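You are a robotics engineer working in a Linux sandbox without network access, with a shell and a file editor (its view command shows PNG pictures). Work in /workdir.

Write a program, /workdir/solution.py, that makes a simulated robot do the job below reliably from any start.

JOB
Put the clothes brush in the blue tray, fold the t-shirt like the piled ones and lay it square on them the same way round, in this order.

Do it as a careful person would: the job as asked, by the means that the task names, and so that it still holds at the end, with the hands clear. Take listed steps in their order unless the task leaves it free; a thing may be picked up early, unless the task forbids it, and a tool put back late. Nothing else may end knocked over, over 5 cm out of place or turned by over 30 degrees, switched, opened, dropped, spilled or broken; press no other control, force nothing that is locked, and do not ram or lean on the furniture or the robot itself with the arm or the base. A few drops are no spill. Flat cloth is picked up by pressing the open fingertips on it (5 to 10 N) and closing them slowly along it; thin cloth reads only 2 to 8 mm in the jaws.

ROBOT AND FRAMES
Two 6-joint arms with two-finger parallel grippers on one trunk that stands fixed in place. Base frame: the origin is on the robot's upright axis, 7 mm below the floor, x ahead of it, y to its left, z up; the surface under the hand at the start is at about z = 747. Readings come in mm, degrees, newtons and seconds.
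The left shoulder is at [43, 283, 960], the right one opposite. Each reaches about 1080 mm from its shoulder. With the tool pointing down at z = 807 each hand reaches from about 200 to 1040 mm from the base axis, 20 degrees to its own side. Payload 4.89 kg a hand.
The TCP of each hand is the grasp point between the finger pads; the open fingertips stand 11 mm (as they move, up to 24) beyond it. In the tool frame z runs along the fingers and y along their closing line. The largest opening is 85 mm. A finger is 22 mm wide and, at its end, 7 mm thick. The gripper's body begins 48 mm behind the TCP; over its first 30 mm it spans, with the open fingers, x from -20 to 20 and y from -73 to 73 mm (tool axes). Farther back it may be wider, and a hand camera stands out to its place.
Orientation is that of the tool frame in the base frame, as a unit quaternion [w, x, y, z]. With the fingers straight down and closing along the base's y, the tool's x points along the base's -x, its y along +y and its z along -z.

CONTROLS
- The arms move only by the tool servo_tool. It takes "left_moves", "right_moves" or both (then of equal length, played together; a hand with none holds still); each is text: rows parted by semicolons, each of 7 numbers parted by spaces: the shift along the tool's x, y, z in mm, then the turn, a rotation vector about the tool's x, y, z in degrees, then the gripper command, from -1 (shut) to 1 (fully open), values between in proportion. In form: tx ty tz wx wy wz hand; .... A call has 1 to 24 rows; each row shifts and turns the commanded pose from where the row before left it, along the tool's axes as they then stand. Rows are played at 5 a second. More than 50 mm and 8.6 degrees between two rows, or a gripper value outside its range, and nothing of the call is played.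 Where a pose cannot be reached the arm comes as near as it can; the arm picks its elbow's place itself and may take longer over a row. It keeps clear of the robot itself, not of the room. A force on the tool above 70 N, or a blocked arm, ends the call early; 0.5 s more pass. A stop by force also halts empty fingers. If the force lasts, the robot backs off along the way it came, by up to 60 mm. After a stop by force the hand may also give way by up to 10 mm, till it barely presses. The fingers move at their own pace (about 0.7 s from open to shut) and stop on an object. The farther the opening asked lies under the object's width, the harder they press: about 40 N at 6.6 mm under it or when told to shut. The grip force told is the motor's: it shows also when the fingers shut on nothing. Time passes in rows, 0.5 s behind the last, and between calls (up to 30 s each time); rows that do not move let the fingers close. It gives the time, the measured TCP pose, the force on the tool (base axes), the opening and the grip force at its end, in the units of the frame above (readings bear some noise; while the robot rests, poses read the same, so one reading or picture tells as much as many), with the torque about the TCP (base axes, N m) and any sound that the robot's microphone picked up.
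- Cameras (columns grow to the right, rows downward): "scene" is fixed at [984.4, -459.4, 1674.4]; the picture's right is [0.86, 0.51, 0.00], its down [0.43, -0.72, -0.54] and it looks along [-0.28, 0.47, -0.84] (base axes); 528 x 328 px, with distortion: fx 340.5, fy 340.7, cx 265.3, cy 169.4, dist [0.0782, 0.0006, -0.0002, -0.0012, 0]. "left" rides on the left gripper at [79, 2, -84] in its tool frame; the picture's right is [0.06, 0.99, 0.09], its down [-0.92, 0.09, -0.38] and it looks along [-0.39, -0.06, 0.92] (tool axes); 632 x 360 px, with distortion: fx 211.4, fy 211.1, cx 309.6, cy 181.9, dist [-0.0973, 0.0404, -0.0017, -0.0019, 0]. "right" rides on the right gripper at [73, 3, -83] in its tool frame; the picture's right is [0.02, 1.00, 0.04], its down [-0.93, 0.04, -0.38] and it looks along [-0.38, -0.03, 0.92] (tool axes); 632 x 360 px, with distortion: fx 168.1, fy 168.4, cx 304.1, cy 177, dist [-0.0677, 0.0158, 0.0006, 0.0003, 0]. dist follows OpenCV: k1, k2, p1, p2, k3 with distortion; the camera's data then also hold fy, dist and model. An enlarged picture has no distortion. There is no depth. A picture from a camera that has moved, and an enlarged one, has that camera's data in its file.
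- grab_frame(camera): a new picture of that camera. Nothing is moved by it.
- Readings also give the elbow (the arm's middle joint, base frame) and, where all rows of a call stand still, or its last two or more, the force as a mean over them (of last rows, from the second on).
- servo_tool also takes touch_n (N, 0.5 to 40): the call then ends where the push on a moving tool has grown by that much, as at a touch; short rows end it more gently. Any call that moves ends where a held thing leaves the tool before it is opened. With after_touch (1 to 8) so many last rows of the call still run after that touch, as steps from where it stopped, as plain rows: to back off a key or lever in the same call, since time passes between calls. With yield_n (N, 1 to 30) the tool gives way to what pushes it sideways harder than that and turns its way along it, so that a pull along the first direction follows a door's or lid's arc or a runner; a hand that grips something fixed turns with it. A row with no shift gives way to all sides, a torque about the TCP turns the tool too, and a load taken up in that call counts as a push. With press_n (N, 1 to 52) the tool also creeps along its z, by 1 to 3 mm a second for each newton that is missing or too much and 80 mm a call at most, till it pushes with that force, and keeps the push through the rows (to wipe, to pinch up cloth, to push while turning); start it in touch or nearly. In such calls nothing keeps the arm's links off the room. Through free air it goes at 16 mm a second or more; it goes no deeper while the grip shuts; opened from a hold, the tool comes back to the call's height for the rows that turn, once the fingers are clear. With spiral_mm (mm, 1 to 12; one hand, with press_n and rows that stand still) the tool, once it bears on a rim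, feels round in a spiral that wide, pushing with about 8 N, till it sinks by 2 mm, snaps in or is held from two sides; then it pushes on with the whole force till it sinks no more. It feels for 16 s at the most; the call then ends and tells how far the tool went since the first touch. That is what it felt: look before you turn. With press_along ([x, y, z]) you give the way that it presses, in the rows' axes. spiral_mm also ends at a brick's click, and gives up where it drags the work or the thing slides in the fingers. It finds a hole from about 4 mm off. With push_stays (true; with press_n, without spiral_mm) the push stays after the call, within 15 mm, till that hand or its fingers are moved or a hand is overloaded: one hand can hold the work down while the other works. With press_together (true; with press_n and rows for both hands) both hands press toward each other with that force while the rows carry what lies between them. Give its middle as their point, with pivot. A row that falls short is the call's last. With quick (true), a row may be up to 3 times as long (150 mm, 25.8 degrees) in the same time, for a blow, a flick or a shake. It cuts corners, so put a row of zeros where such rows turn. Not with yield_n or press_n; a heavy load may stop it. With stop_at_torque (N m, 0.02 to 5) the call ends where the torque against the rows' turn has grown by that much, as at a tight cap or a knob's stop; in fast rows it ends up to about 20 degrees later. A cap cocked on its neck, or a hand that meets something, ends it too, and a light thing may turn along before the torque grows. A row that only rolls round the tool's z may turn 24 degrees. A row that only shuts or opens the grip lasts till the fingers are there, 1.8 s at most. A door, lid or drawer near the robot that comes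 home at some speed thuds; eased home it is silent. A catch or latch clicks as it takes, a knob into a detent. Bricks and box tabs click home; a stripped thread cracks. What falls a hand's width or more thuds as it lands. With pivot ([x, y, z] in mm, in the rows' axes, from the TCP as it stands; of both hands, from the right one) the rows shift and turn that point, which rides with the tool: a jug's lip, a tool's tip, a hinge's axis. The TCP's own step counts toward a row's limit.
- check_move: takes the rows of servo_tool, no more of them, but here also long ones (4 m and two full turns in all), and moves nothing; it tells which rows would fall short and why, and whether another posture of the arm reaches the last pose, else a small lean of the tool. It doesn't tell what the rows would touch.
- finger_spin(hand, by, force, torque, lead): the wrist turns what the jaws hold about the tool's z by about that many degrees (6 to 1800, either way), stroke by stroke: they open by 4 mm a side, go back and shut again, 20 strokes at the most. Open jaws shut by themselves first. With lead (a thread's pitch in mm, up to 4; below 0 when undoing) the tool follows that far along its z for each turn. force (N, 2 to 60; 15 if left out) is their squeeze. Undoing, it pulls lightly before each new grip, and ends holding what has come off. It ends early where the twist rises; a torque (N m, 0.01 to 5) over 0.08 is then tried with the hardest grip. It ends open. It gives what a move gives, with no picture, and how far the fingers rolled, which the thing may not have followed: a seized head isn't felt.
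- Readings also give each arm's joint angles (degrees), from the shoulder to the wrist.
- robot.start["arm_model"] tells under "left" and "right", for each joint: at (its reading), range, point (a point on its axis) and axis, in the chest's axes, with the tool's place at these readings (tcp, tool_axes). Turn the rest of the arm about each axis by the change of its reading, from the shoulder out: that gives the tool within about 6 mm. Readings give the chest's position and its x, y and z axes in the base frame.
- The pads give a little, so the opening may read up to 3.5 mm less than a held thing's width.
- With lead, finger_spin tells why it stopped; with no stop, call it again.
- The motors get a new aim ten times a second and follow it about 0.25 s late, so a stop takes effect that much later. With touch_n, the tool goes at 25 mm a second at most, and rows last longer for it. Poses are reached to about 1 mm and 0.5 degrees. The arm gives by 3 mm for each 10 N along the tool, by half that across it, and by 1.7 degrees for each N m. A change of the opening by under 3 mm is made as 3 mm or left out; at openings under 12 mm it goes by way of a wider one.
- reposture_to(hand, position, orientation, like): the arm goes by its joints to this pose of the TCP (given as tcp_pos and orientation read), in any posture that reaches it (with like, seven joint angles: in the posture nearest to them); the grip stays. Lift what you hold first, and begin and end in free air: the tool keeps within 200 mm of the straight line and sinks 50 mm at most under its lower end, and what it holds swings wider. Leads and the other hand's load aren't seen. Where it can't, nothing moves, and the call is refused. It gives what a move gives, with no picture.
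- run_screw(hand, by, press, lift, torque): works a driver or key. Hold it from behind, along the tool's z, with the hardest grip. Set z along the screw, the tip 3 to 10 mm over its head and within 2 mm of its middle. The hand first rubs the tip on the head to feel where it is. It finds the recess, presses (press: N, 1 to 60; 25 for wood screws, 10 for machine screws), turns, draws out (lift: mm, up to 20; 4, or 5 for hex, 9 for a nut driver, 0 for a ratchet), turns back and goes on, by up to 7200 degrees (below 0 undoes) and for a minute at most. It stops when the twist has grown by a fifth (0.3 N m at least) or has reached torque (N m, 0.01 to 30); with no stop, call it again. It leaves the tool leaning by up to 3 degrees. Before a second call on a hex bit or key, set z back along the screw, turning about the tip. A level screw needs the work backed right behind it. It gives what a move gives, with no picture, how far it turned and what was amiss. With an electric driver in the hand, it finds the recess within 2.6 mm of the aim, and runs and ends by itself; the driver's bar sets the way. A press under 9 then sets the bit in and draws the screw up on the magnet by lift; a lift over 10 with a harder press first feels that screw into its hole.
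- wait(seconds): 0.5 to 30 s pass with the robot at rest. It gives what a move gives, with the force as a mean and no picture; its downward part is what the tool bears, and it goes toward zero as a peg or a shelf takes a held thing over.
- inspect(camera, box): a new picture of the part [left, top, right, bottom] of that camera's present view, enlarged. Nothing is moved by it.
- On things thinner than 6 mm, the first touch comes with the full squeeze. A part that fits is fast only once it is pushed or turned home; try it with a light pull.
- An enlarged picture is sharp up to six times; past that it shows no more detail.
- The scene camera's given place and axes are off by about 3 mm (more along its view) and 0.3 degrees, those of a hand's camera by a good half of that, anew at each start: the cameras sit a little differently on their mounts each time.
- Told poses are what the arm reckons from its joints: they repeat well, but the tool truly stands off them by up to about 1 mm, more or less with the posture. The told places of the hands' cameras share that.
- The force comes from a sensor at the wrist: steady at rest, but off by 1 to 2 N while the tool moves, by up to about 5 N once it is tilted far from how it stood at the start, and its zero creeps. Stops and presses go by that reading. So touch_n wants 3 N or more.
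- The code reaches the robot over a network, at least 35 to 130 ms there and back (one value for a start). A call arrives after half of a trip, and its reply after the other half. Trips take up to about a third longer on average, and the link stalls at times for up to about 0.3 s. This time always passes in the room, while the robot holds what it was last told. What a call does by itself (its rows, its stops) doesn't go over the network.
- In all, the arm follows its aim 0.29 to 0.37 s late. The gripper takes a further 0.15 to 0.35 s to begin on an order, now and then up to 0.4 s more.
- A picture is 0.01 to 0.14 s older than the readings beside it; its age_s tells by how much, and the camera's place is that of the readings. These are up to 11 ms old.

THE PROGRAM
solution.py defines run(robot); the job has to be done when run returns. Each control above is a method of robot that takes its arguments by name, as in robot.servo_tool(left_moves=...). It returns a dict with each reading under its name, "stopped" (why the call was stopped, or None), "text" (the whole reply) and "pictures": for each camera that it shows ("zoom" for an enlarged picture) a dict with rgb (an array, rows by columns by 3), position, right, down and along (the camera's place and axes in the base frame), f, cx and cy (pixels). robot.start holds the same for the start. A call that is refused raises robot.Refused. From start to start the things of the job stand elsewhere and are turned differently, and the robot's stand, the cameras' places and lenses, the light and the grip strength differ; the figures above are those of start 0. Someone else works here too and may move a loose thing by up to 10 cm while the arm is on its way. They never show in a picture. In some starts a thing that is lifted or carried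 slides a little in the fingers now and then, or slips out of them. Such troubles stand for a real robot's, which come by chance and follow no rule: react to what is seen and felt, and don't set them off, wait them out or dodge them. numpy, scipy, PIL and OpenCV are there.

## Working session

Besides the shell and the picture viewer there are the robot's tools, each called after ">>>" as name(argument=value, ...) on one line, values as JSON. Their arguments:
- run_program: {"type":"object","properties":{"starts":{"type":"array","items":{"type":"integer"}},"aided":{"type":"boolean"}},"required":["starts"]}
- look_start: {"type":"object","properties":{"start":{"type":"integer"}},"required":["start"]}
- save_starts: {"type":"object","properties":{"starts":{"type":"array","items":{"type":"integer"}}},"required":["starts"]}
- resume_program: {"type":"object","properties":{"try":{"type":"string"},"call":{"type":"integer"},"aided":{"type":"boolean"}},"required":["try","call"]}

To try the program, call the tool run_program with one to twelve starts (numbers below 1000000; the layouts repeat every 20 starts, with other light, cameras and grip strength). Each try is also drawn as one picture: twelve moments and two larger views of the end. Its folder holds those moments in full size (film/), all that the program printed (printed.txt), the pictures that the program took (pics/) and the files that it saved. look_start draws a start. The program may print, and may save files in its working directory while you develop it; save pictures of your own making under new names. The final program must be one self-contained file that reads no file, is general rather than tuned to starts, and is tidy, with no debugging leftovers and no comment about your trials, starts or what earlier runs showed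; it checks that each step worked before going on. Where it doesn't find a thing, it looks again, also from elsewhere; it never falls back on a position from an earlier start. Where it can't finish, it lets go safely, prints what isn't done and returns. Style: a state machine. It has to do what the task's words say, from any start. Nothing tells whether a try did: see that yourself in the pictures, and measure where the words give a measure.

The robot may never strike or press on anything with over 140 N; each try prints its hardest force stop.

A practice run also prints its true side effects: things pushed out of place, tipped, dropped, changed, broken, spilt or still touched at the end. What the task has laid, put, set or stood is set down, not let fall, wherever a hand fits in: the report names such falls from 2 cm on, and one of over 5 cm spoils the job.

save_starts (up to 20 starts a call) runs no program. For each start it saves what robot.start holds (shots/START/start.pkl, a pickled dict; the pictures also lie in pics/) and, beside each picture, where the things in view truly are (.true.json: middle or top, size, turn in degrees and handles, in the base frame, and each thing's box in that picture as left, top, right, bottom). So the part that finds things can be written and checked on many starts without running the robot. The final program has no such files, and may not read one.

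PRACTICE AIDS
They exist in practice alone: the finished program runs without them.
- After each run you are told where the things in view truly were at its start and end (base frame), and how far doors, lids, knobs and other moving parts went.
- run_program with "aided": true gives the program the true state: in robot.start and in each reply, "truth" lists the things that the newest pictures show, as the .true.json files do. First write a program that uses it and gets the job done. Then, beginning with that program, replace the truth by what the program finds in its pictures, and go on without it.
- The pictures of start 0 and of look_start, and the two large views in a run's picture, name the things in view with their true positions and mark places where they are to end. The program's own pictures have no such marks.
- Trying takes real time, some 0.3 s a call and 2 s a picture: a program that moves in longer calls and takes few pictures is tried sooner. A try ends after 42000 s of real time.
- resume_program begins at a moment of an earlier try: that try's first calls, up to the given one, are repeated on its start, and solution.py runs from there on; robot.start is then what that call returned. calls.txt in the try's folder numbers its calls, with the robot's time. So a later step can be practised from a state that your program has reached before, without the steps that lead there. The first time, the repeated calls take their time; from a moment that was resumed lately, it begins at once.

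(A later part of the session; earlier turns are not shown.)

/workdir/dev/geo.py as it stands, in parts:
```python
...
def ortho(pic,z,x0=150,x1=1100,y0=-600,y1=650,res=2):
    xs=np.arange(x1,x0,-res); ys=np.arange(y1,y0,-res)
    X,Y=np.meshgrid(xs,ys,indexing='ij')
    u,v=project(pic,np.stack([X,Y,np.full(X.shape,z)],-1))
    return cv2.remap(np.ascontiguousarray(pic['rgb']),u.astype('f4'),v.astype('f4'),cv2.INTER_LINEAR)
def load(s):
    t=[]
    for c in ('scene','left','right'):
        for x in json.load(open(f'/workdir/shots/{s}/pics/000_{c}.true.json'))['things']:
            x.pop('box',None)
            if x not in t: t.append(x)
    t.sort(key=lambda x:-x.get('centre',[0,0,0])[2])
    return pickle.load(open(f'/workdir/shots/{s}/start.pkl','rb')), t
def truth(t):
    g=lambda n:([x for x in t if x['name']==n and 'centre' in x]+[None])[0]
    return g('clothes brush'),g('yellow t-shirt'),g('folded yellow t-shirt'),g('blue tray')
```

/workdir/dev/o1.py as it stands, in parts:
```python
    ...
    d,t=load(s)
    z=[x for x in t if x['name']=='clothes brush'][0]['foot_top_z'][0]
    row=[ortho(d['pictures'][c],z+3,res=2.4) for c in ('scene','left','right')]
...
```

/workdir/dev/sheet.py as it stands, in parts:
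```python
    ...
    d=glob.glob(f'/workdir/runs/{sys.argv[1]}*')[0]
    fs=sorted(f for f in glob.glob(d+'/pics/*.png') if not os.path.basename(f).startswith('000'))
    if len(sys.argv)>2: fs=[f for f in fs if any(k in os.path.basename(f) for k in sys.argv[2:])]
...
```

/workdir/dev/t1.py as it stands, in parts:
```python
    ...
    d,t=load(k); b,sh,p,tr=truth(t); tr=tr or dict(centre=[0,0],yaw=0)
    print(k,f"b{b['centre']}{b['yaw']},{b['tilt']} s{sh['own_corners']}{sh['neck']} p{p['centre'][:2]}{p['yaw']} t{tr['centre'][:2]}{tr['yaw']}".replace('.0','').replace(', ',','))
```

>>> run_program(starts=[0,1,2,3,4,5,6,7,8,9,10,11], aided=true)

```text
start 0: the program crashed; ended at 4 s after 7 calls; force stops 0; side effects: none; picture: runs/006_start0/film.png
truly, at the start (base frame, mm): clothes brush middle [637.0, -349.0, 764.0], turned -18.0 degrees; blue tray top [901.0, 373.0, 751.0], turned -109.0 degrees; yellow t-shirt middle [725.0, -48.0, 750.0], its own corners (two of the hem, then the upper outer ends) [[484.0, 137.0, 749.0], [463.0, -222.0, 749.0], [719.0, -144.0, 757.0], [876.0, 208.0, 749.0]], the middle of its top edge [949.0, -74.0, 749.0], 93% lying open; folded yellow t-shirt middle [624.0, 350.0, 799.0], turned -79.0 degrees; folded yellow t-shirt middle [630.0, 349.0, 778.0], turned -78.0 degrees; folded yellow t-shirt middle [635.0, 356.0, 757.0], turned -81.0 degrees; blue tray middle [901.0, 373.0, 759.0], turned -109.0 degrees
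truly, at the end (base frame, mm): clothes brush middle [637.0, -349.0, 764.0], turned -18.0 degrees; blue tray top [901.0, 373.0, 751.0], turned -109.0 degrees; yellow t-shirt middle [725.0, -48.0, 750.0], its own corners (two of the hem, then the upper outer ends) [[484.0, 137.0, 749.0], [463.0, -222.0, 749.0], [719.0, -144.0, 757.0], [876.0, 208.0, 749.0]], the middle of its top edge [949.0, -74.0, 749.0], 93% lying open
Traceback (most recent call last):
  File "solution.py", line 98, in run
    P=np.array(g('folded yellow t-shirt')['centre'])
               ~^^^^^^^^^^^^^^^^^^^^^^^^^
  File "solution.py", line 94, in <lambda>
    g=lambda n:max([x for x in T if x['name']==n and 'centre' in x],key=lambda x:x['centre'][2])
               ~~~^^^^^^^^^^^^^^^^^^^^^^^^^^^^^^^^^^^^^^^^^^^^^^^^^^^^^^^^^^^^^^^^^^^^^^^^^^^^^^
ValueError: max() iterable argument is empty

start 1: the program crashed; ended at 5 s after 7 calls; force stops 0; side effects: none; picture: runs/006_start1/film.png
truly, at the start (base frame, mm): clothes brush middle [291.0, -325.0, 751.0], turned -26.0 degrees; blue tray top [641.0, 346.0, 738.0], turned -107.0 degrees; yellow t-shirt middle [484.0, -92.0, 737.0], its own corners (two of the hem, then the upper outer ends) [[231.0, 101.0, 736.0], [224.0, -263.0, 736.0], [610.0, -361.0, 736.0], [530.0, -5.0, 747.0]], the middle of its top edge [710.0, -89.0, 736.0], 98% lying open; folded yellow t-shirt middle [395.0, 313.0, 786.0], turned -114.0 degrees; folded yellow t-shirt middle [394.0, 306.0, 765.0], turned -113.0 degrees; folded yellow t-shirt middle [402.0, 311.0, 744.0], turned -115.0 degrees; blue tray middle [641.0, 346.0, 746.0], turned -107.0 degrees
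truly, at the end (base frame, mm): clothes brush middle [291.0, -325.0, 751.0], turned -26.0 degrees; blue tray top [641.0, 346.0, 738.0], turned -107.0 degrees; yellow t-shirt middle [484.0, -92.0, 737.0], its own corners (two of the hem, then the upper outer ends) [[231.0, 101.0, 736.0], [224.0, -263.0, 736.0], [610.0, -361.0, 736.0], [530.0, -5.0, 747.0]], the middle of its top edge [710.0, -89.0, 736.0], 98% lying open
Traceback (most recent call last):
  File "solution.py", line 98, in run
    P=np.array(g('folded yellow t-shirt')['centre'])
               ~^^^^^^^^^^^^^^^^^^^^^^^^^
  File "solution.py", line 94, in <lambda>
    g=lambda n:max([x for x in T if x['name']==n and 'centre' in x],key=lambda x:x['centre'][2])
               ~~~^^^^^^^^^^^^^^^^^^^^^^^^^^^^^^^^^^^^^^^^^^^^^^^^^^^^^^^^^^^^^^^^^^^^^^^^^^^^^^
ValueError: max() iterable argument is empty

start 2: the program crashed; ended at 4 s after 7 calls; force stops 0; side effects: none; picture: runs/006_start2/film.png
truly, at the start (base frame, mm): clothes brush middle [415.0, -359.0, 760.0], turned -31.0 degrees; blue tray top [743.0, 349.0, 747.0], turned -97.0 degrees; yellow t-shirt middle [580.0, -91.0, 745.0], its own corners (two of the hem, then the upper outer ends) [[321.0, 92.0, 744.0], [319.0, -273.0, 745.0], [724.0, -287.0, 761.0], [710.0, 179.0, 745.0]], the middle of its top edge [801.0, -98.0, 744.0], 100% lying open; folded yellow t-shirt middle [473.0, 331.0, 794.0], turned -80.0 degrees; folded yellow t-shirt middle [479.0, 331.0, 773.0], turned -79.0 degrees; folded yellow t-shirt middle [484.0, 338.0, 753.0], turned -82.0 degrees; blue tray middle [743.0, 349.0, 754.0], turned -97.0 degrees
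truly, at the end (base frame, mm): clothes brush middle [415.0, -359.0, 760.0], turned -31.0 degrees; blue tray top [743.0, 349.0, 747.0], turned -97.0 degrees; yellow t-shirt middle [580.0, -91.0, 745.0], its own corners (two of the hem, then the upper outer ends) [[321.0, 92.0, 744.0], [319.0, -273.0, 745.0], [724.0, -287.0, 761.0], [710.0, 179.0, 745.0]], the middle of its top edge [801.0, -98.0, 744.0], 100% lying open
Traceback (most recent call last):
  File "solution.py", line 98, in run
    P=np.array(g('folded yellow t-shirt')['centre'])
               ~^^^^^^^^^^^^^^^^^^^^^^^^^
  File "solution.py", line 94, in <lambda>
    g=lambda n:max([x for x in T if x['name']==n and 'centre' in x],key=lambda x:x['centre'][2])
               ~~~^^^^^^^^^^^^^^^^^^^^^^^^^^^^^^^^^^^^^^^^^^^^^^^^^^^^^^^^^^^^^^^^^^^^^^^^^^^^^^
ValueError: max() iterable argument is empty

start 3: the program crashed; ended at 5 s after 7 calls; force stops 0; side effects: none; picture: runs/006_start3/film.png
truly, at the start (base frame, mm): clothes brush middle [592.0, -329.0, 759.0], turned 4.0 degrees; blue tray top [745.0, 353.0, 745.0], turned -80.0 degrees; yellow t-shirt middle [635.0, -106.0, 744.0], its own corners (two of the hem, then the upper outer ends) [[357.0, 38.0, 743.0], [401.0, -322.0, 744.0], [739.0, -219.0, 772.0], [732.0, 174.0, 743.0]], the middle of its top edge [858.0, -86.0, 743.0], 98% lying open; folded yellow t-shirt middle [501.0, 292.0, 793.0], turned -71.0 degrees; folded yellow t-shirt middle [507.0, 293.0, 772.0], turned -70.0 degrees; folded yellow t-shirt middle [511.0, 300.0, 751.0], turned -72.0 degrees; blue tray middle [745.0, 353.0, 753.0], turned -80.0 degrees
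truly, at the end (base frame, mm): clothes brush middle [592.0, -329.0, 759.0], turned 4.0 degrees; blue tray top [745.0, 353.0, 745.0], turned -80.0 degrees; yellow t-shirt middle [635.0, -106.0, 744.0], its own corners (two of the hem, then the upper outer ends) [[357.0, 38.0, 743.0], [401.0, -322.0, 744.0], [739.0, -219.0, 772.0], [732.0, 174.0, 743.0]], the middle of its top edge [858.0, -86.0, 743.0], 98% lying open
Traceback (most recent call last):
  File "solution.py", line 98, in run
    P=np.array(g('folded yellow t-shirt')['centre'])
               ~^^^^^^^^^^^^^^^^^^^^^^^^^
  File "solution.py", line 94, in <lambda>
    g=lambda n:max([x for x in T if x['name']==n and 'centre' in x],key=lambda x:x['centre'][2])
               ~~~^^^^^^^^^^^^^^^^^^^^^^^^^^^^^^^^^^^^^^^^^^^^^^^^^^^^^^^^^^^^^^^^^^^^^^^^^^^^^^
ValueError: max() iterable argument is empty

start 4: the program crashed; ended at 5 s after 7 calls; force stops 0; side effects: none; picture: runs/006_start4/film.png
truly, at the start (base frame, mm): clothes brush middle [508.0, -327.0, 762.0], turned 164.0 degrees; blue tray top [699.0, 394.0, 749.0], turned -73.0 degrees; yellow t-shirt middle [550.0, -46.0, 748.0], its own corners (two of the hem, then the upper outer ends) [[394.0, 40.0, 769.0], [285.0, -221.0, 747.0], [670.0, -322.0, 747.0], [681.0, 227.0, 747.0]], the middle of its top edge [773.0, -49.0, 746.0], 100% lying open; folded yellow t-shirt middle [426.0, 337.0, 797.0], turned -87.0 degrees; folded yellow t-shirt middle [432.0, 335.0, 776.0], turned -86.0 degrees; folded yellow t-shirt middle [437.0, 340.0, 755.0], turned -88.0 degrees; blue tray middle [699.0, 394.0, 757.0], turned -73.0 degrees
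truly, at the end (base frame, mm): clothes brush middle [508.0, -327.0, 762.0], turned 164.0 degrees; blue tray top [699.0, 394.0, 749.0], turned -73.0 degrees; yellow t-shirt middle [550.0, -46.0, 748.0], its own corners (two of the hem, then the upper outer ends) [[394.0, 40.0, 769.0], [285.0, -221.0, 747.0], [670.0, -322.0, 747.0], [681.0, 227.0, 747.0]], the middle of its top edge [773.0, -49.0, 746.0], 100% lying open
Traceback (most recent call last):
  File "solution.py", line 98, in run
    P=np.array(g('folded yellow t-shirt')['centre'])
               ~^^^^^^^^^^^^^^^^^^^^^^^^^
  File "solution.py", line 94, in <lambda>
    g=lambda n:max([x for x in T if x['name']==n and 'centre' in x],key=lambda x:x['centre'][2])
               ~~~^^^^^^^^^^^^^^^^^^^^^^^^^^^^^^^^^^^^^^^^^^^^^^^^^^^^^^^^^^^^^^^^^^^^^^^^^^^^^^
ValueError: max() iterable argument is empty

start 5: the program crashed; ended at 4 s after 7 calls; force stops 0; side effects: none; picture: runs/006_start5/film.png
truly, at the start (base frame, mm): clothes brush middle [475.0, -207.0, 767.0], turned 19.0 degrees; blue tray top [632.0, 501.0, 754.0], turned -77.0 degrees; yellow t-shirt middle [518.0, 45.0, 752.0], its own corners (two of the hem, then the upper outer ends) [[245.0, 201.0, 751.0], [281.0, -162.0, 752.0], [679.0, -208.0, 751.0], [625.0, 324.0, 757.0]], the middle of its top edge [692.0, 52.0, 771.0], 99% lying open; folded yellow t-shirt middle [345.0, 429.0, 801.0], turned -89.0 degrees; blue tray middle [632.0, 501.0, 761.0], turned -77.0 degrees; folded yellow t-shirt middle [348.0, 420.0, 780.0], turned -88.0 degrees; folded yellow t-shirt middle [353.0, 425.0, 760.0], turned -90.0 degrees
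truly, at the end (base frame, mm): clothes brush middle [475.0, -207.0, 767.0], turned 19.0 degrees; blue tray top [632.0, 501.0, 754.0], turned -77.0 degrees; yellow t-shirt middle [518.0, 45.0, 752.0], its own corners (two of the hem, then the upper outer ends) [[245.0, 201.0, 751.0], [281.0, -162.0, 752.0], [679.0, -208.0, 751.0], [625.0, 324.0, 757.0]], the middle of its top edge [692.0, 52.0, 771.0], 99% lying open
Traceback (most recent call last):
  File "solution.py", line 98, in run
    P=np.array(g('folded yellow t-shirt')['centre'])
               ~^^^^^^^^^^^^^^^^^^^^^^^^^
  File "solution.py", line 94, in <lambda>
    g=lambda n:max([x for x in T if x['name']==n and 'centre' in x],key=lambda x:x['centre'][2])
               ~~~^^^^^^^^^^^^^^^^^^^^^^^^^^^^^^^^^^^^^^^^^^^^^^^^^^^^^^^^^^^^^^^^^^^^^^^^^^^^^^
ValueError: max() iterable argument is empty

start 6: the program crashed; ended at 4 s after 7 calls; force stops 0; side effects: none; picture: runs/006_start6/film.png
truly, at the start (base frame, mm): clothes brush middle [530.0, -329.0, 753.0], turned -16.0 degrees; blue tray top [672.0, 417.0, 739.0], turned -81.0 degrees; yellow t-shirt middle [551.0, -49.0, 738.0], its own corners (two of the hem, then the upper outer ends) [[271.0, 100.0, 737.0], [345.0, -206.0, 737.0], [708.0, -307.0, 736.0], [645.0, 237.0, 737.0]], the middle of its top edge [772.0, -24.0, 737.0], 100% lying open; folded yellow t-shirt middle [430.0, 349.0, 787.0], turned -91.0 degrees; folded yellow t-shirt middle [433.0, 338.0, 766.0], turned -90.0 degrees; folded yellow t-shirt middle [438.0, 342.0, 745.0], turned -92.0 degrees; blue tray middle [672.0, 417.0, 747.0], turned -81.0 degrees
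truly, at the end (base frame, mm): clothes brush middle [530.0, -329.0, 753.0], turned -16.0 degrees; blue tray top [672.0, 417.0, 739.0], turned -81.0 degrees; yellow t-shirt middle [551.0, -49.0, 738.0], its own corners (two of the hem, then the upper outer ends) [[271.0, 100.0, 737.0], [345.0, -206.0, 737.0], [708.0, -307.0, 736.0], [645.0, 237.0, 737.0]], the middle of its top edge [772.0, -24.0, 737.0], 100% lying open
Traceback (most recent call last):
  File "solution.py", line 98, in run
    P=np.array(g('folded yellow t-shirt')['centre'])
               ~^^^^^^^^^^^^^^^^^^^^^^^^^
  File "solution.py", line 94, in <lambda>
    g=lambda n:max([x for x in T if x['name']==n and 'centre' in x],key=lambda x:x['centre'][2])
               ~~~^^^^^^^^^^^^^^^^^^^^^^^^^^^^^^^^^^^^^^^^^^^^^^^^^^^^^^^^^^^^^^^^^^^^^^^^^^^^^^
ValueError: max() iterable argument is empty

start 7: the program crashed; ended at 5 s after 7 calls; force stops 0; side effects: none; picture: runs/006_start7/film.png
truly, at the start (base frame, mm): clothes brush middle [387.0, -285.0, 755.0], turned 22.0 degrees; blue tray top [650.0, 372.0, 742.0], turned -98.0 degrees; yellow t-shirt middle [508.0, -37.0, 741.0], its own corners (two of the hem, then the upper outer ends) [[240.0, 135.0, 741.0], [437.0, -142.0, 759.0], [627.0, -313.0, 739.0], [628.0, 235.0, 740.0]], the middle of its top edge [724.0, -40.0, 739.0], 94% lying open; blue tray middle [650.0, 372.0, 750.0], turned -98.0 degrees; folded yellow t-shirt middle [409.0, 359.0, 789.0], turned -90.0 degrees; folded yellow t-shirt middle [415.0, 354.0, 769.0], turned -88.0 degrees; folded yellow t-shirt middle [417.0, 358.0, 748.0], turned -91.0 degrees
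truly, at the end (base frame, mm): clothes brush middle [387.0, -285.0, 755.0], turned 22.0 degrees; blue tray top [650.0, 372.0, 742.0], turned -98.0 degrees; yellow t-shirt middle [508.0, -37.0, 741.0], its own corners (two of the hem, then the upper outer ends) [[240.0, 135.0, 741.0], [437.0, -142.0, 759.0], [627.0, -313.0, 739.0], [628.0, 235.0, 740.0]], the middle of its top edge [724.0, -40.0, 739.0], 94% lying open
Traceback (most recent call last):
  File "solution.py", line 98, in run
    P=np.array(g('folded yellow t-shirt')['centre'])
               ~^^^^^^^^^^^^^^^^^^^^^^^^^
  File "solution.py", line 94, in <lambda>
    g=lambda n:max([x for x in T if x['name']==n and 'centre' in x],key=lambda x:x['centre'][2])
               ~~~^^^^^^^^^^^^^^^^^^^^^^^^^^^^^^^^^^^^^^^^^^^^^^^^^^^^^^^^^^^^^^^^^^^^^^^^^^^^^^
ValueError: max() iterable argument is empty

start 8: the program crashed; ended at 4 s after 7 calls; force stops 0; side effects: none; picture: runs/006_start8/film.png
truly, at the start (base frame, mm): clothes brush middle [407.0, -338.0, 754.0], turned 4.0 degrees; blue tray top [725.0, 383.0, 741.0], turned -100.0 degrees; yellow t-shirt middle [569.0, -64.0, 740.0], its own corners (two of the hem, then the upper outer ends) [[307.0, 100.0, 738.0], [322.0, -261.0, 739.0], [598.0, -174.0, 746.0], [691.0, 207.0, 739.0]], the middle of its top edge [795.0, -65.0, 738.0], 97% lying open; folded yellow t-shirt middle [488.0, 343.0, 789.0], turned -76.0 degrees; blue tray middle [725.0, 383.0, 749.0], turned -100.0 degrees; folded yellow t-shirt middle [494.0, 343.0, 768.0], turned -75.0 degrees; folded yellow t-shirt middle [499.0, 351.0, 747.0], turned -78.0 degrees
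truly, at the end (base frame, mm): clothes brush middle [407.0, -338.0, 754.0], turned 4.0 degrees; blue tray top [725.0, 383.0, 741.0], turned -100.0 degrees; yellow t-shirt middle [569.0, -64.0, 740.0], its own corners (two of the hem, then the upper outer ends) [[307.0, 100.0, 738.0], [322.0, -261.0, 739.0], [598.0, -174.0, 746.0], [691.0, 207.0, 739.0]], the middle of its top edge [795.0, -65.0, 738.0], 97% lying open
Traceback (most recent call last):
  File "solution.py", line 98, in run
    P=np.array(g('folded yellow t-shirt')['centre'])
               ~^^^^^^^^^^^^^^^^^^^^^^^^^
  File "solution.py", line 94, in <lambda>
    g=lambda n:max([x for x in T if x['name']==n and 'centre' in x],key=lambda x:x['centre'][2])
               ~~~^^^^^^^^^^^^^^^^^^^^^^^^^^^^^^^^^^^^^^^^^^^^^^^^^^^^^^^^^^^^^^^^^^^^^^^^^^^^^^
ValueError: max() iterable argument is empty

start 9: the program crashed; ended at 4 s after 7 calls; force stops 0; side effects: none; picture: runs/006_start9/film.png
truly, at the start (base frame, mm): clothes brush middle [344.0, -238.0, 759.0], turned 12.0 degrees; blue tray top [687.0, 416.0, 745.0], turned -107.0 degrees; yellow t-shirt middle [495.0, -16.0, 744.0], its own corners (two of the hem, then the upper outer ends) [[237.0, 171.0, 743.0], [237.0, -191.0, 743.0], [624.0, -283.0, 743.0], [567.0, 84.0, 756.0]], the middle of its top edge [718.0, -8.0, 743.0], 98% lying open; blue tray middle [687.0, 416.0, 753.0], turned -107.0 degrees; folded yellow t-shirt middle [410.0, 437.0, 793.0], turned -69.0 degrees; folded yellow t-shirt middle [416.0, 432.0, 772.0], turned -68.0 degrees; folded yellow t-shirt middle [419.0, 441.0, 751.0], turned -71.0 degrees
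truly, at the end (base frame, mm): clothes brush middle [344.0, -238.0, 759.0], turned 12.0 degrees; blue tray top [687.0, 416.0, 745.0], turned -107.0 degrees; yellow t-shirt middle [495.0, -16.0, 744.0], its own corners (two of the hem, then the upper outer ends) [[237.0, 171.0, 743.0], [237.0, -191.0, 743.0], [624.0, -283.0, 743.0], [567.0, 84.0, 756.0]], the middle of its top edge [718.0, -8.0, 743.0], 98% lying open
Traceback (most recent call last):
  File "solution.py", line 98, in run
    P=np.array(g('folded yellow t-shirt')['centre'])
               ~^^^^^^^^^^^^^^^^^^^^^^^^^
  File "solution.py", line 94, in <lambda>
    g=lambda n:max([x for x in T if x['name']==n and 'centre' in x],key=lambda x:x['centre'][2])
               ~~~^^^^^^^^^^^^^^^^^^^^^^^^^^^^^^^^^^^^^^^^^^^^^^^^^^^^^^^^^^^^^^^^^^^^^^^^^^^^^^
ValueError: max() iterable argument is empty

start 10: the program crashed; ended at 4 s after 7 calls; force stops 0; side effects: none; picture: runs/006_start10/film.png
truly, at the start (base frame, mm): clothes brush middle [428.0, -295.0, 756.0], turned -27.0 degrees; blue tray top [668.0, 399.0, 743.0], turned -90.0 degrees; yellow t-shirt middle [508.0, -15.0, 742.0], its own corners (two of the hem, then the upper outer ends) [[241.0, 154.0, 740.0], [258.0, -210.0, 741.0], [641.0, -236.0, 756.0], [625.0, 262.0, 741.0]], the middle of its top edge [729.0, -10.0, 740.0], 100% lying open; blue tray middle [668.0, 399.0, 751.0], turned -90.0 degrees; folded yellow t-shirt middle [360.0, 420.0, 791.0], turned -94.0 degrees; folded yellow t-shirt middle [362.0, 409.0, 770.0], turned -93.0 degrees; folded yellow t-shirt middle [368.0, 412.0, 749.0], turned -96.0 degrees
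truly, at the end (base frame, mm): clothes brush middle [428.0, -295.0, 756.0], turned -27.0 degrees; blue tray top [668.0, 399.0, 743.0], turned -90.0 degrees; yellow t-shirt middle [508.0, -15.0, 742.0], its own corners (two of the hem, then the upper outer ends) [[241.0, 154.0, 740.0], [258.0, -210.0, 741.0], [641.0, -236.0, 756.0], [625.0, 262.0, 741.0]], the middle of its top edge [729.0, -10.0, 740.0], 100% lying open
Traceback (most recent call last):
  File "solution.py", line 98, in run
    P=np.array(g('folded yellow t-shirt')['centre'])
               ~^^^^^^^^^^^^^^^^^^^^^^^^^
  File "solution.py", line 94, in <lambda>
    g=lambda n:max([x for x in T if x['name']==n and 'centre' in x],key=lambda x:x['centre'][2])
               ~~~^^^^^^^^^^^^^^^^^^^^^^^^^^^^^^^^^^^^^^^^^^^^^^^^^^^^^^^^^^^^^^^^^^^^^^^^^^^^^^
ValueError: max() iterable argument is empty

start 11: the program crashed; ended at 4 s after 7 calls; force stops 0; side effects: none; picture: runs/006_start11/film.png
truly, at the start (base frame, mm): clothes brush middle [367.0, -206.0, 754.0], turned -9.0 degrees; blue tray top [692.0, 428.0, 741.0], turned -95.0 degrees; yellow t-shirt middle [529.0, 21.0, 739.0], its own corners (two of the hem, then the upper outer ends) [[269.0, 203.0, 738.0], [408.0, -15.0, 751.0], [650.0, -257.0, 739.0], [656.0, 291.0, 739.0]], the middle of its top edge [750.0, 16.0, 738.0], 100% lying open; folded yellow t-shirt middle [421.0, 418.0, 789.0], turned -115.0 degrees; blue tray middle [692.0, 428.0, 749.0], turned -95.0 degrees; folded yellow t-shirt middle [420.0, 412.0, 768.0], turned -114.0 degrees; folded yellow t-shirt middle [428.0, 417.0, 747.0], turned -117.0 degrees
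truly, at the end (base frame, mm): clothes brush middle [367.0, -206.0, 754.0], turned -9.0 degrees; blue tray top [692.0, 428.0, 741.0], turned -95.0 degrees; yellow t-shirt middle [529.0, 21.0, 739.0], its own corners (two of the hem, then the upper outer ends) [[269.0, 203.0, 738.0], [408.0, -15.0, 751.0], [650.0, -257.0, 739.0], [656.0, 291.0, 739.0]], the middle of its top edge [750.0, 16.0, 738.0], 100% lying open
Traceback (most recent call last):
  File "solution.py", line 98, in run
    P=np.array(g('folded yellow t-shirt')['centre'])
               ~^^^^^^^^^^^^^^^^^^^^^^^^^
  File "solution.py", line 94, in <lambda>
    g=lambda n:max([x for x in T if x['name']==n and 'centre' in x],key=lambda x:x['centre'][2])
               ~~~^^^^^^^^^^^^^^^^^^^^^^^^^^^^^^^^^^^^^^^^^^^^^^^^^^^^^^^^^^^^^^^^^^^^^^^^^^^^^^
ValueError: max() iterable argument is empty
```

>>> run_program(starts=[13,14,15,16,18,19], aided=true)

```text
start 13: the program crashed; ended at 4 s after 7 calls; force stops 0; side effects: none; picture: runs/007_start13/film.png
truly, at the start (base frame, mm): clothes brush middle [335.0, -276.0, 766.0], turned 7.0 degrees; blue tray top [706.0, 414.0, 753.0], turned -88.0 degrees; yellow t-shirt middle [505.0, -19.0, 752.0], its own corners (two of the hem, then the upper outer ends) [[264.0, 180.0, 751.0], [236.0, -183.0, 751.0], [537.0, -154.0, 772.0], [658.0, 238.0, 751.0]], the middle of its top edge [728.0, -45.0, 751.0], 99% lying open; blue tray middle [706.0, 414.0, 761.0], turned -88.0 degrees; folded yellow t-shirt middle [449.0, 433.0, 801.0], turned -112.0 degrees; folded yellow t-shirt middle [448.0, 420.0, 780.0], turned -110.0 degrees; folded yellow t-shirt middle [455.0, 426.0, 759.0], turned -113.0 degrees
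truly, at the end (base frame, mm): clothes brush middle [335.0, -276.0, 766.0], turned 7.0 degrees; blue tray top [706.0, 414.0, 753.0], turned -88.0 degrees; yellow t-shirt middle [505.0, -19.0, 752.0], its own corners (two of the hem, then the upper outer ends) [[264.0, 180.0, 751.0], [236.0, -183.0, 751.0], [537.0, -154.0, 772.0], [658.0, 238.0, 751.0]], the middle of its top edge [728.0, -45.0, 751.0], 99% lying open
Traceback (most recent call last):
  File "solution.py", line 98, in run
    P=np.array(g('folded yellow t-shirt')['centre'])
               ~^^^^^^^^^^^^^^^^^^^^^^^^^
  File "solution.py", line 94, in <lambda>
    g=lambda n:max([x for x in T if x['name']==n and 'centre' in x],key=lambda x:x['centre'][2])
               ~~~^^^^^^^^^^^^^^^^^^^^^^^^^^^^^^^^^^^^^^^^^^^^^^^^^^^^^^^^^^^^^^^^^^^^^^^^^^^^^^
ValueError: max() iterable argument is empty

start 14: the program crashed; ended at 5 s after 7 calls; force stops 0; side effects: none; picture: runs/007_start14/film.png
truly, at the start (base frame, mm): clothes brush middle [380.0, -300.0, 748.0], turned 4.0 degrees; blue tray top [725.0, 375.0, 735.0], turned -73.0 degrees; yellow t-shirt middle [579.0, -59.0, 732.0], its own corners (two of the hem, then the upper outer ends) [[322.0, 127.0, 732.0], [316.0, -237.0, 733.0], [701.0, -336.0, 733.0], [711.0, 213.0, 733.0]], the middle of its top edge [803.0, -63.0, 732.0], 100% lying open; blue tray middle [725.0, 375.0, 742.0], turned -73.0 degrees; folded yellow t-shirt middle [481.0, 343.0, 782.0], turned -99.0 degrees; folded yellow t-shirt middle [482.0, 330.0, 761.0], turned -98.0 degrees; folded yellow t-shirt middle [488.0, 333.0, 740.0], turned -101.0 degrees
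truly, at the end (base frame, mm): clothes brush middle [380.0, -300.0, 748.0], turned 4.0 degrees; blue tray top [725.0, 375.0, 735.0], turned -73.0 degrees; yellow t-shirt middle [579.0, -59.0, 732.0], its own corners (two of the hem, then the upper outer ends) [[322.0, 127.0, 732.0], [316.0, -237.0, 733.0], [701.0, -336.0, 733.0], [711.0, 213.0, 733.0]], the middle of its top edge [803.0, -63.0, 732.0], 100% lying open
Traceback (most recent call last):
  File "solution.py", line 98, in run
    P=np.array(g('folded yellow t-shirt')['centre'])
               ~^^^^^^^^^^^^^^^^^^^^^^^^^
  File "solution.py", line 94, in <lambda>
    g=lambda n:max([x for x in T if x['name']==n and 'centre' in x],key=lambda x:x['centre'][2])
               ~~~^^^^^^^^^^^^^^^^^^^^^^^^^^^^^^^^^^^^^^^^^^^^^^^^^^^^^^^^^^^^^^^^^^^^^^^^^^^^^^
ValueError: max() iterable argument is empty

start 15: the program crashed; ended at 5 s after 7 calls; force stops 0; side effects: none; picture: runs/007_start15/film.png
truly, at the start (base frame, mm): clothes brush middle [492.0, -333.0, 758.0], turned -19.0 degrees; blue tray top [841.0, 328.0, 744.0], turned -96.0 degrees; yellow t-shirt middle [632.0, -71.0, 743.0], its own corners (two of the hem, then the upper outer ends) [[539.0, 49.0, 757.0], [350.0, -219.0, 743.0], [725.0, -356.0, 743.0], [786.0, 189.0, 742.0]], the middle of its top edge [852.0, -94.0, 742.0], 100% lying open; folded yellow t-shirt middle [566.0, 385.0, 792.0], turned -95.0 degrees; folded yellow t-shirt middle [572.0, 380.0, 771.0], turned -94.0 degrees; folded yellow t-shirt middle [575.0, 384.0, 750.0], turned -96.0 degrees; blue tray middle [841.0, 328.0, 752.0], turned -96.0 degrees; red tape gun middle [625.0, 611.0, 769.0], turned -14.0 degrees
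truly, at the end (base frame, mm): clothes brush middle [492.0, -333.0, 758.0], turned -19.0 degrees; blue tray top [841.0, 328.0, 744.0], turned -96.0 degrees; yellow t-shirt middle [632.0, -71.0, 743.0], its own corners (two of the hem, then the upper outer ends) [[539.0, 49.0, 757.0], [350.0, -219.0, 743.0], [725.0, -356.0, 743.0], [786.0, 189.0, 742.0]], the middle of its top edge [852.0, -94.0, 742.0], 100% lying open
Traceback (most recent call last):
  File "solution.py", line 98, in run
    P=np.array(g('folded yellow t-shirt')['centre'])
               ~^^^^^^^^^^^^^^^^^^^^^^^^^
  File "solution.py", line 94, in <lambda>
    g=lambda n:max([x for x in T if x['name']==n and 'centre' in x],key=lambda x:x['centre'][2])
               ~~~^^^^^^^^^^^^^^^^^^^^^^^^^^^^^^^^^^^^^^^^^^^^^^^^^^^^^^^^^^^^^^^^^^^^^^^^^^^^^^
ValueError: max() iterable argument is empty

start 16: the program crashed; ended at 4 s after 7 calls; force stops 0; side effects: none; picture: runs/007_start16/film.png
truly, at the start (base frame, mm): clothes brush middle [361.0, -255.0, 762.0], turned -16.0 degrees; blue tray top [748.0, 367.0, 749.0], turned -103.0 degrees; yellow t-shirt middle [559.0, -33.0, 747.0], its own corners (two of the hem, then the upper outer ends) [[303.0, 156.0, 746.0], [441.0, -123.0, 773.0], [670.0, -313.0, 747.0], [694.0, 235.0, 747.0]], the middle of its top edge [778.0, -44.0, 746.0], 99% lying open; blue tray middle [748.0, 367.0, 757.0], turned -103.0 degrees; folded yellow t-shirt middle [492.0, 413.0, 797.0], turned -86.0 degrees; folded yellow t-shirt middle [498.0, 412.0, 776.0], turned -85.0 degrees; folded yellow t-shirt middle [504.0, 417.0, 755.0], turned -87.0 degrees
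truly, at the end (base frame, mm): clothes brush middle [361.0, -255.0, 762.0], turned -16.0 degrees; blue tray top [748.0, 367.0, 749.0], turned -103.0 degrees; yellow t-shirt middle [559.0, -33.0, 747.0], its own corners (two of the hem, then the upper outer ends) [[303.0, 156.0, 746.0], [441.0, -123.0, 773.0], [670.0, -313.0, 747.0], [694.0, 235.0, 747.0]], the middle of its top edge [778.0, -44.0, 746.0], 99% lying open
Traceback (most recent call last):
  File "solution.py", line 98, in run
    P=np.array(g('folded yellow t-shirt')['centre'])
               ~^^^^^^^^^^^^^^^^^^^^^^^^^
  File "solution.py", line 94, in <lambda>
    g=lambda n:max([x for x in T if x['name']==n and 'centre' in x],key=lambda x:x['centre'][2])
               ~~~^^^^^^^^^^^^^^^^^^^^^^^^^^^^^^^^^^^^^^^^^^^^^^^^^^^^^^^^^^^^^^^^^^^^^^^^^^^^^^
ValueError: max() iterable argument is empty

start 18: the program crashed; ended at 5 s after 7 calls; force stops 0; side effects: none; picture: runs/007_start18/film.png
truly, at the start (base frame, mm): clothes brush middle [429.0, -445.0, 762.0], turned 6.0 degrees; blue tray top [773.0, 177.0, 749.0], turned -93.0 degrees; yellow t-shirt middle [559.0, -218.0, 747.0], its own corners (two of the hem, then the upper outer ends) [[322.0, -7.0, 746.0], [280.0, -369.0, 748.0], [653.0, -506.0, 747.0], [716.0, 40.0, 747.0]], the middle of its top edge [781.0, -244.0, 746.0], 100% lying open; folded yellow t-shirt middle [543.0, 246.0, 797.0], turned -87.0 degrees; folded yellow t-shirt middle [550.0, 245.0, 776.0], turned -86.0 degrees; folded yellow t-shirt middle [555.0, 251.0, 755.0], turned -89.0 degrees; blue tray middle [773.0, 177.0, 757.0], turned -93.0 degrees
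truly, at the end (base frame, mm): clothes brush middle [429.0, -445.0, 762.0], turned 6.0 degrees; blue tray top [773.0, 177.0, 749.0], turned -93.0 degrees; yellow t-shirt middle [559.0, -218.0, 747.0], its own corners (two of the hem, then the upper outer ends) [[322.0, -7.0, 746.0], [280.0, -369.0, 748.0], [653.0, -506.0, 747.0], [716.0, 40.0, 747.0]], the middle of its top edge [781.0, -244.0, 746.0], 100% lying open
Traceback (most recent call last):
  File "solution.py", line 98, in run
    P=np.array(g('folded yellow t-shirt')['centre'])
               ~^^^^^^^^^^^^^^^^^^^^^^^^^
  File "solution.py", line 94, in <lambda>
    g=lambda n:max([x for x in T if x['name']==n and 'centre' in x],key=lambda x:x['centre'][2])
               ~~~^^^^^^^^^^^^^^^^^^^^^^^^^^^^^^^^^^^^^^^^^^^^^^^^^^^^^^^^^^^^^^^^^^^^^^^^^^^^^^
ValueError: max() iterable argument is empty

start 19: the program crashed; ended at 4 s after 7 calls; force stops 0; side effects: none; picture: runs/007_start19/film.png
truly, at the start (base frame, mm): clothes brush middle [604.0, -369.0, 765.0], turned 17.0 degrees; blue tray top [843.0, 369.0, 752.0], turned -85.0 degrees; yellow t-shirt middle [710.0, -95.0, 751.0], its own corners (two of the hem, then the upper outer ends) [[445.0, 68.0, 749.0], [472.0, -296.0, 750.0], [835.0, -349.0, 765.0], [828.0, 184.0, 750.0]], the middle of its top edge [814.0, -76.0, 753.0], 91% lying open; folded yellow t-shirt middle [573.0, 327.0, 799.0], turned -63.0 degrees; folded yellow t-shirt middle [580.0, 322.0, 778.0], turned -62.0 degrees; folded yellow t-shirt middle [582.0, 331.0, 758.0], turned -65.0 degrees; blue tray middle [843.0, 369.0, 759.0], turned -85.0 degrees; red tape gun middle [588.0, 571.0, 776.0], turned -15.0 degrees
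truly, at the end (base frame, mm): clothes brush middle [604.0, -369.0, 765.0], turned 17.0 degrees; blue tray top [843.0, 369.0, 752.0], turned -85.0 degrees; yellow t-shirt middle [710.0, -95.0, 751.0], its own corners (two of the hem, then the upper outer ends) [[445.0, 68.0, 749.0], [472.0, -296.0, 750.0], [835.0, -349.0, 765.0], [828.0, 184.0, 750.0]], the middle of its top edge [814.0, -76.0, 753.0], 91% lying open
Traceback (most recent call last):
  File "solution.py", line 98, in run
    P=np.array(g('folded yellow t-shirt')['centre'])
               ~^^^^^^^^^^^^^^^^^^^^^^^^^
  File "solution.py", line 94, in <lambda>
    g=lambda n:max([x for x in T if x['name']==n and 'centre' in x],key=lambda x:x['centre'][2])
               ~~~^^^^^^^^^^^^^^^^^^^^^^^^^^^^^^^^^^^^^^^^^^^^^^^^^^^^^^^^^^^^^^^^^^^^^^^^^^^^^^
ValueError: max() iterable argument is empty
```

```bash
cd /workdir/dev; ls ../runs/006_start0/pics; cat >> geo.py <<'E'
import glob,os
def loadpic(f):
    p=json.load(open(f[:-4]+'.json')); p={k:(np.array(v) if isinstance(v,list) else v) for k,v in p.items()}
    p['rgb']=np.ascontiguousarray(cv2.imread(f)[:,:,::-1]); return p
E
cat > o2.py <<'E'
from geo import *
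os.makedirs('data',exist_ok=True)
ims=[]
for s in [0,1,2,3,4,5,6,7,8,9,10,11,13,14,15,16,18,19]:
    d=glob.glob(f'../runs/00[67]_start{s}')[0]
    fs=sorted(glob.glob(d+'/pics/*.png')); pics={os.path.basename(f)[:-4]:loadpic(f) for f in fs}
    pickle.dump(pics,open(f'data/v{s}.pkl','wb'))
    b,sh,p,tr=truth(load(s)[1]); c=sh['centre']; z=b['foot_top_z'][0]+4
    zs=[v for k,v in pics.items() if 'zoom' in k]
    left = s in (1,4,5,9,15)
    im=ortho(zs[0 if left else 1],z,c[0]-290,c[0]+270,c[1]-310,c[1]+310,1.18)
    for q in sh['own_corners']+[sh['neck']]:
        cv2.circle(im,(int((c[1]+310-q[1])/1.18),int((c[0]+270-q[0])/1.18)),3,(255,0,0),-1)
    cv2.putText(im,str(s),(5,25),0,1,(255,0,0),2)
    if s not in (18,): ims.append(im[:470,:524])
ims.append(ims[0]*0)
for k in range(2):
    cv2.imwrite(f'o2_{k}.png',np.vstack([np.hstack(ims[k*9+i:k*9+i+3]) for i in (0,3,6)])[:,:,::-1])
E
python3 o2.py
```

```text
000_left.json
000_left.png
000_right.json
000_right.png
000_scene.json
000_scene.png
002_left.json
002_left.png
003_right.json
003_right.png
004_scene.json
004_scene.png
006_zoom.json
006_zoom.png
007_zoom.json
007_zoom.png
```

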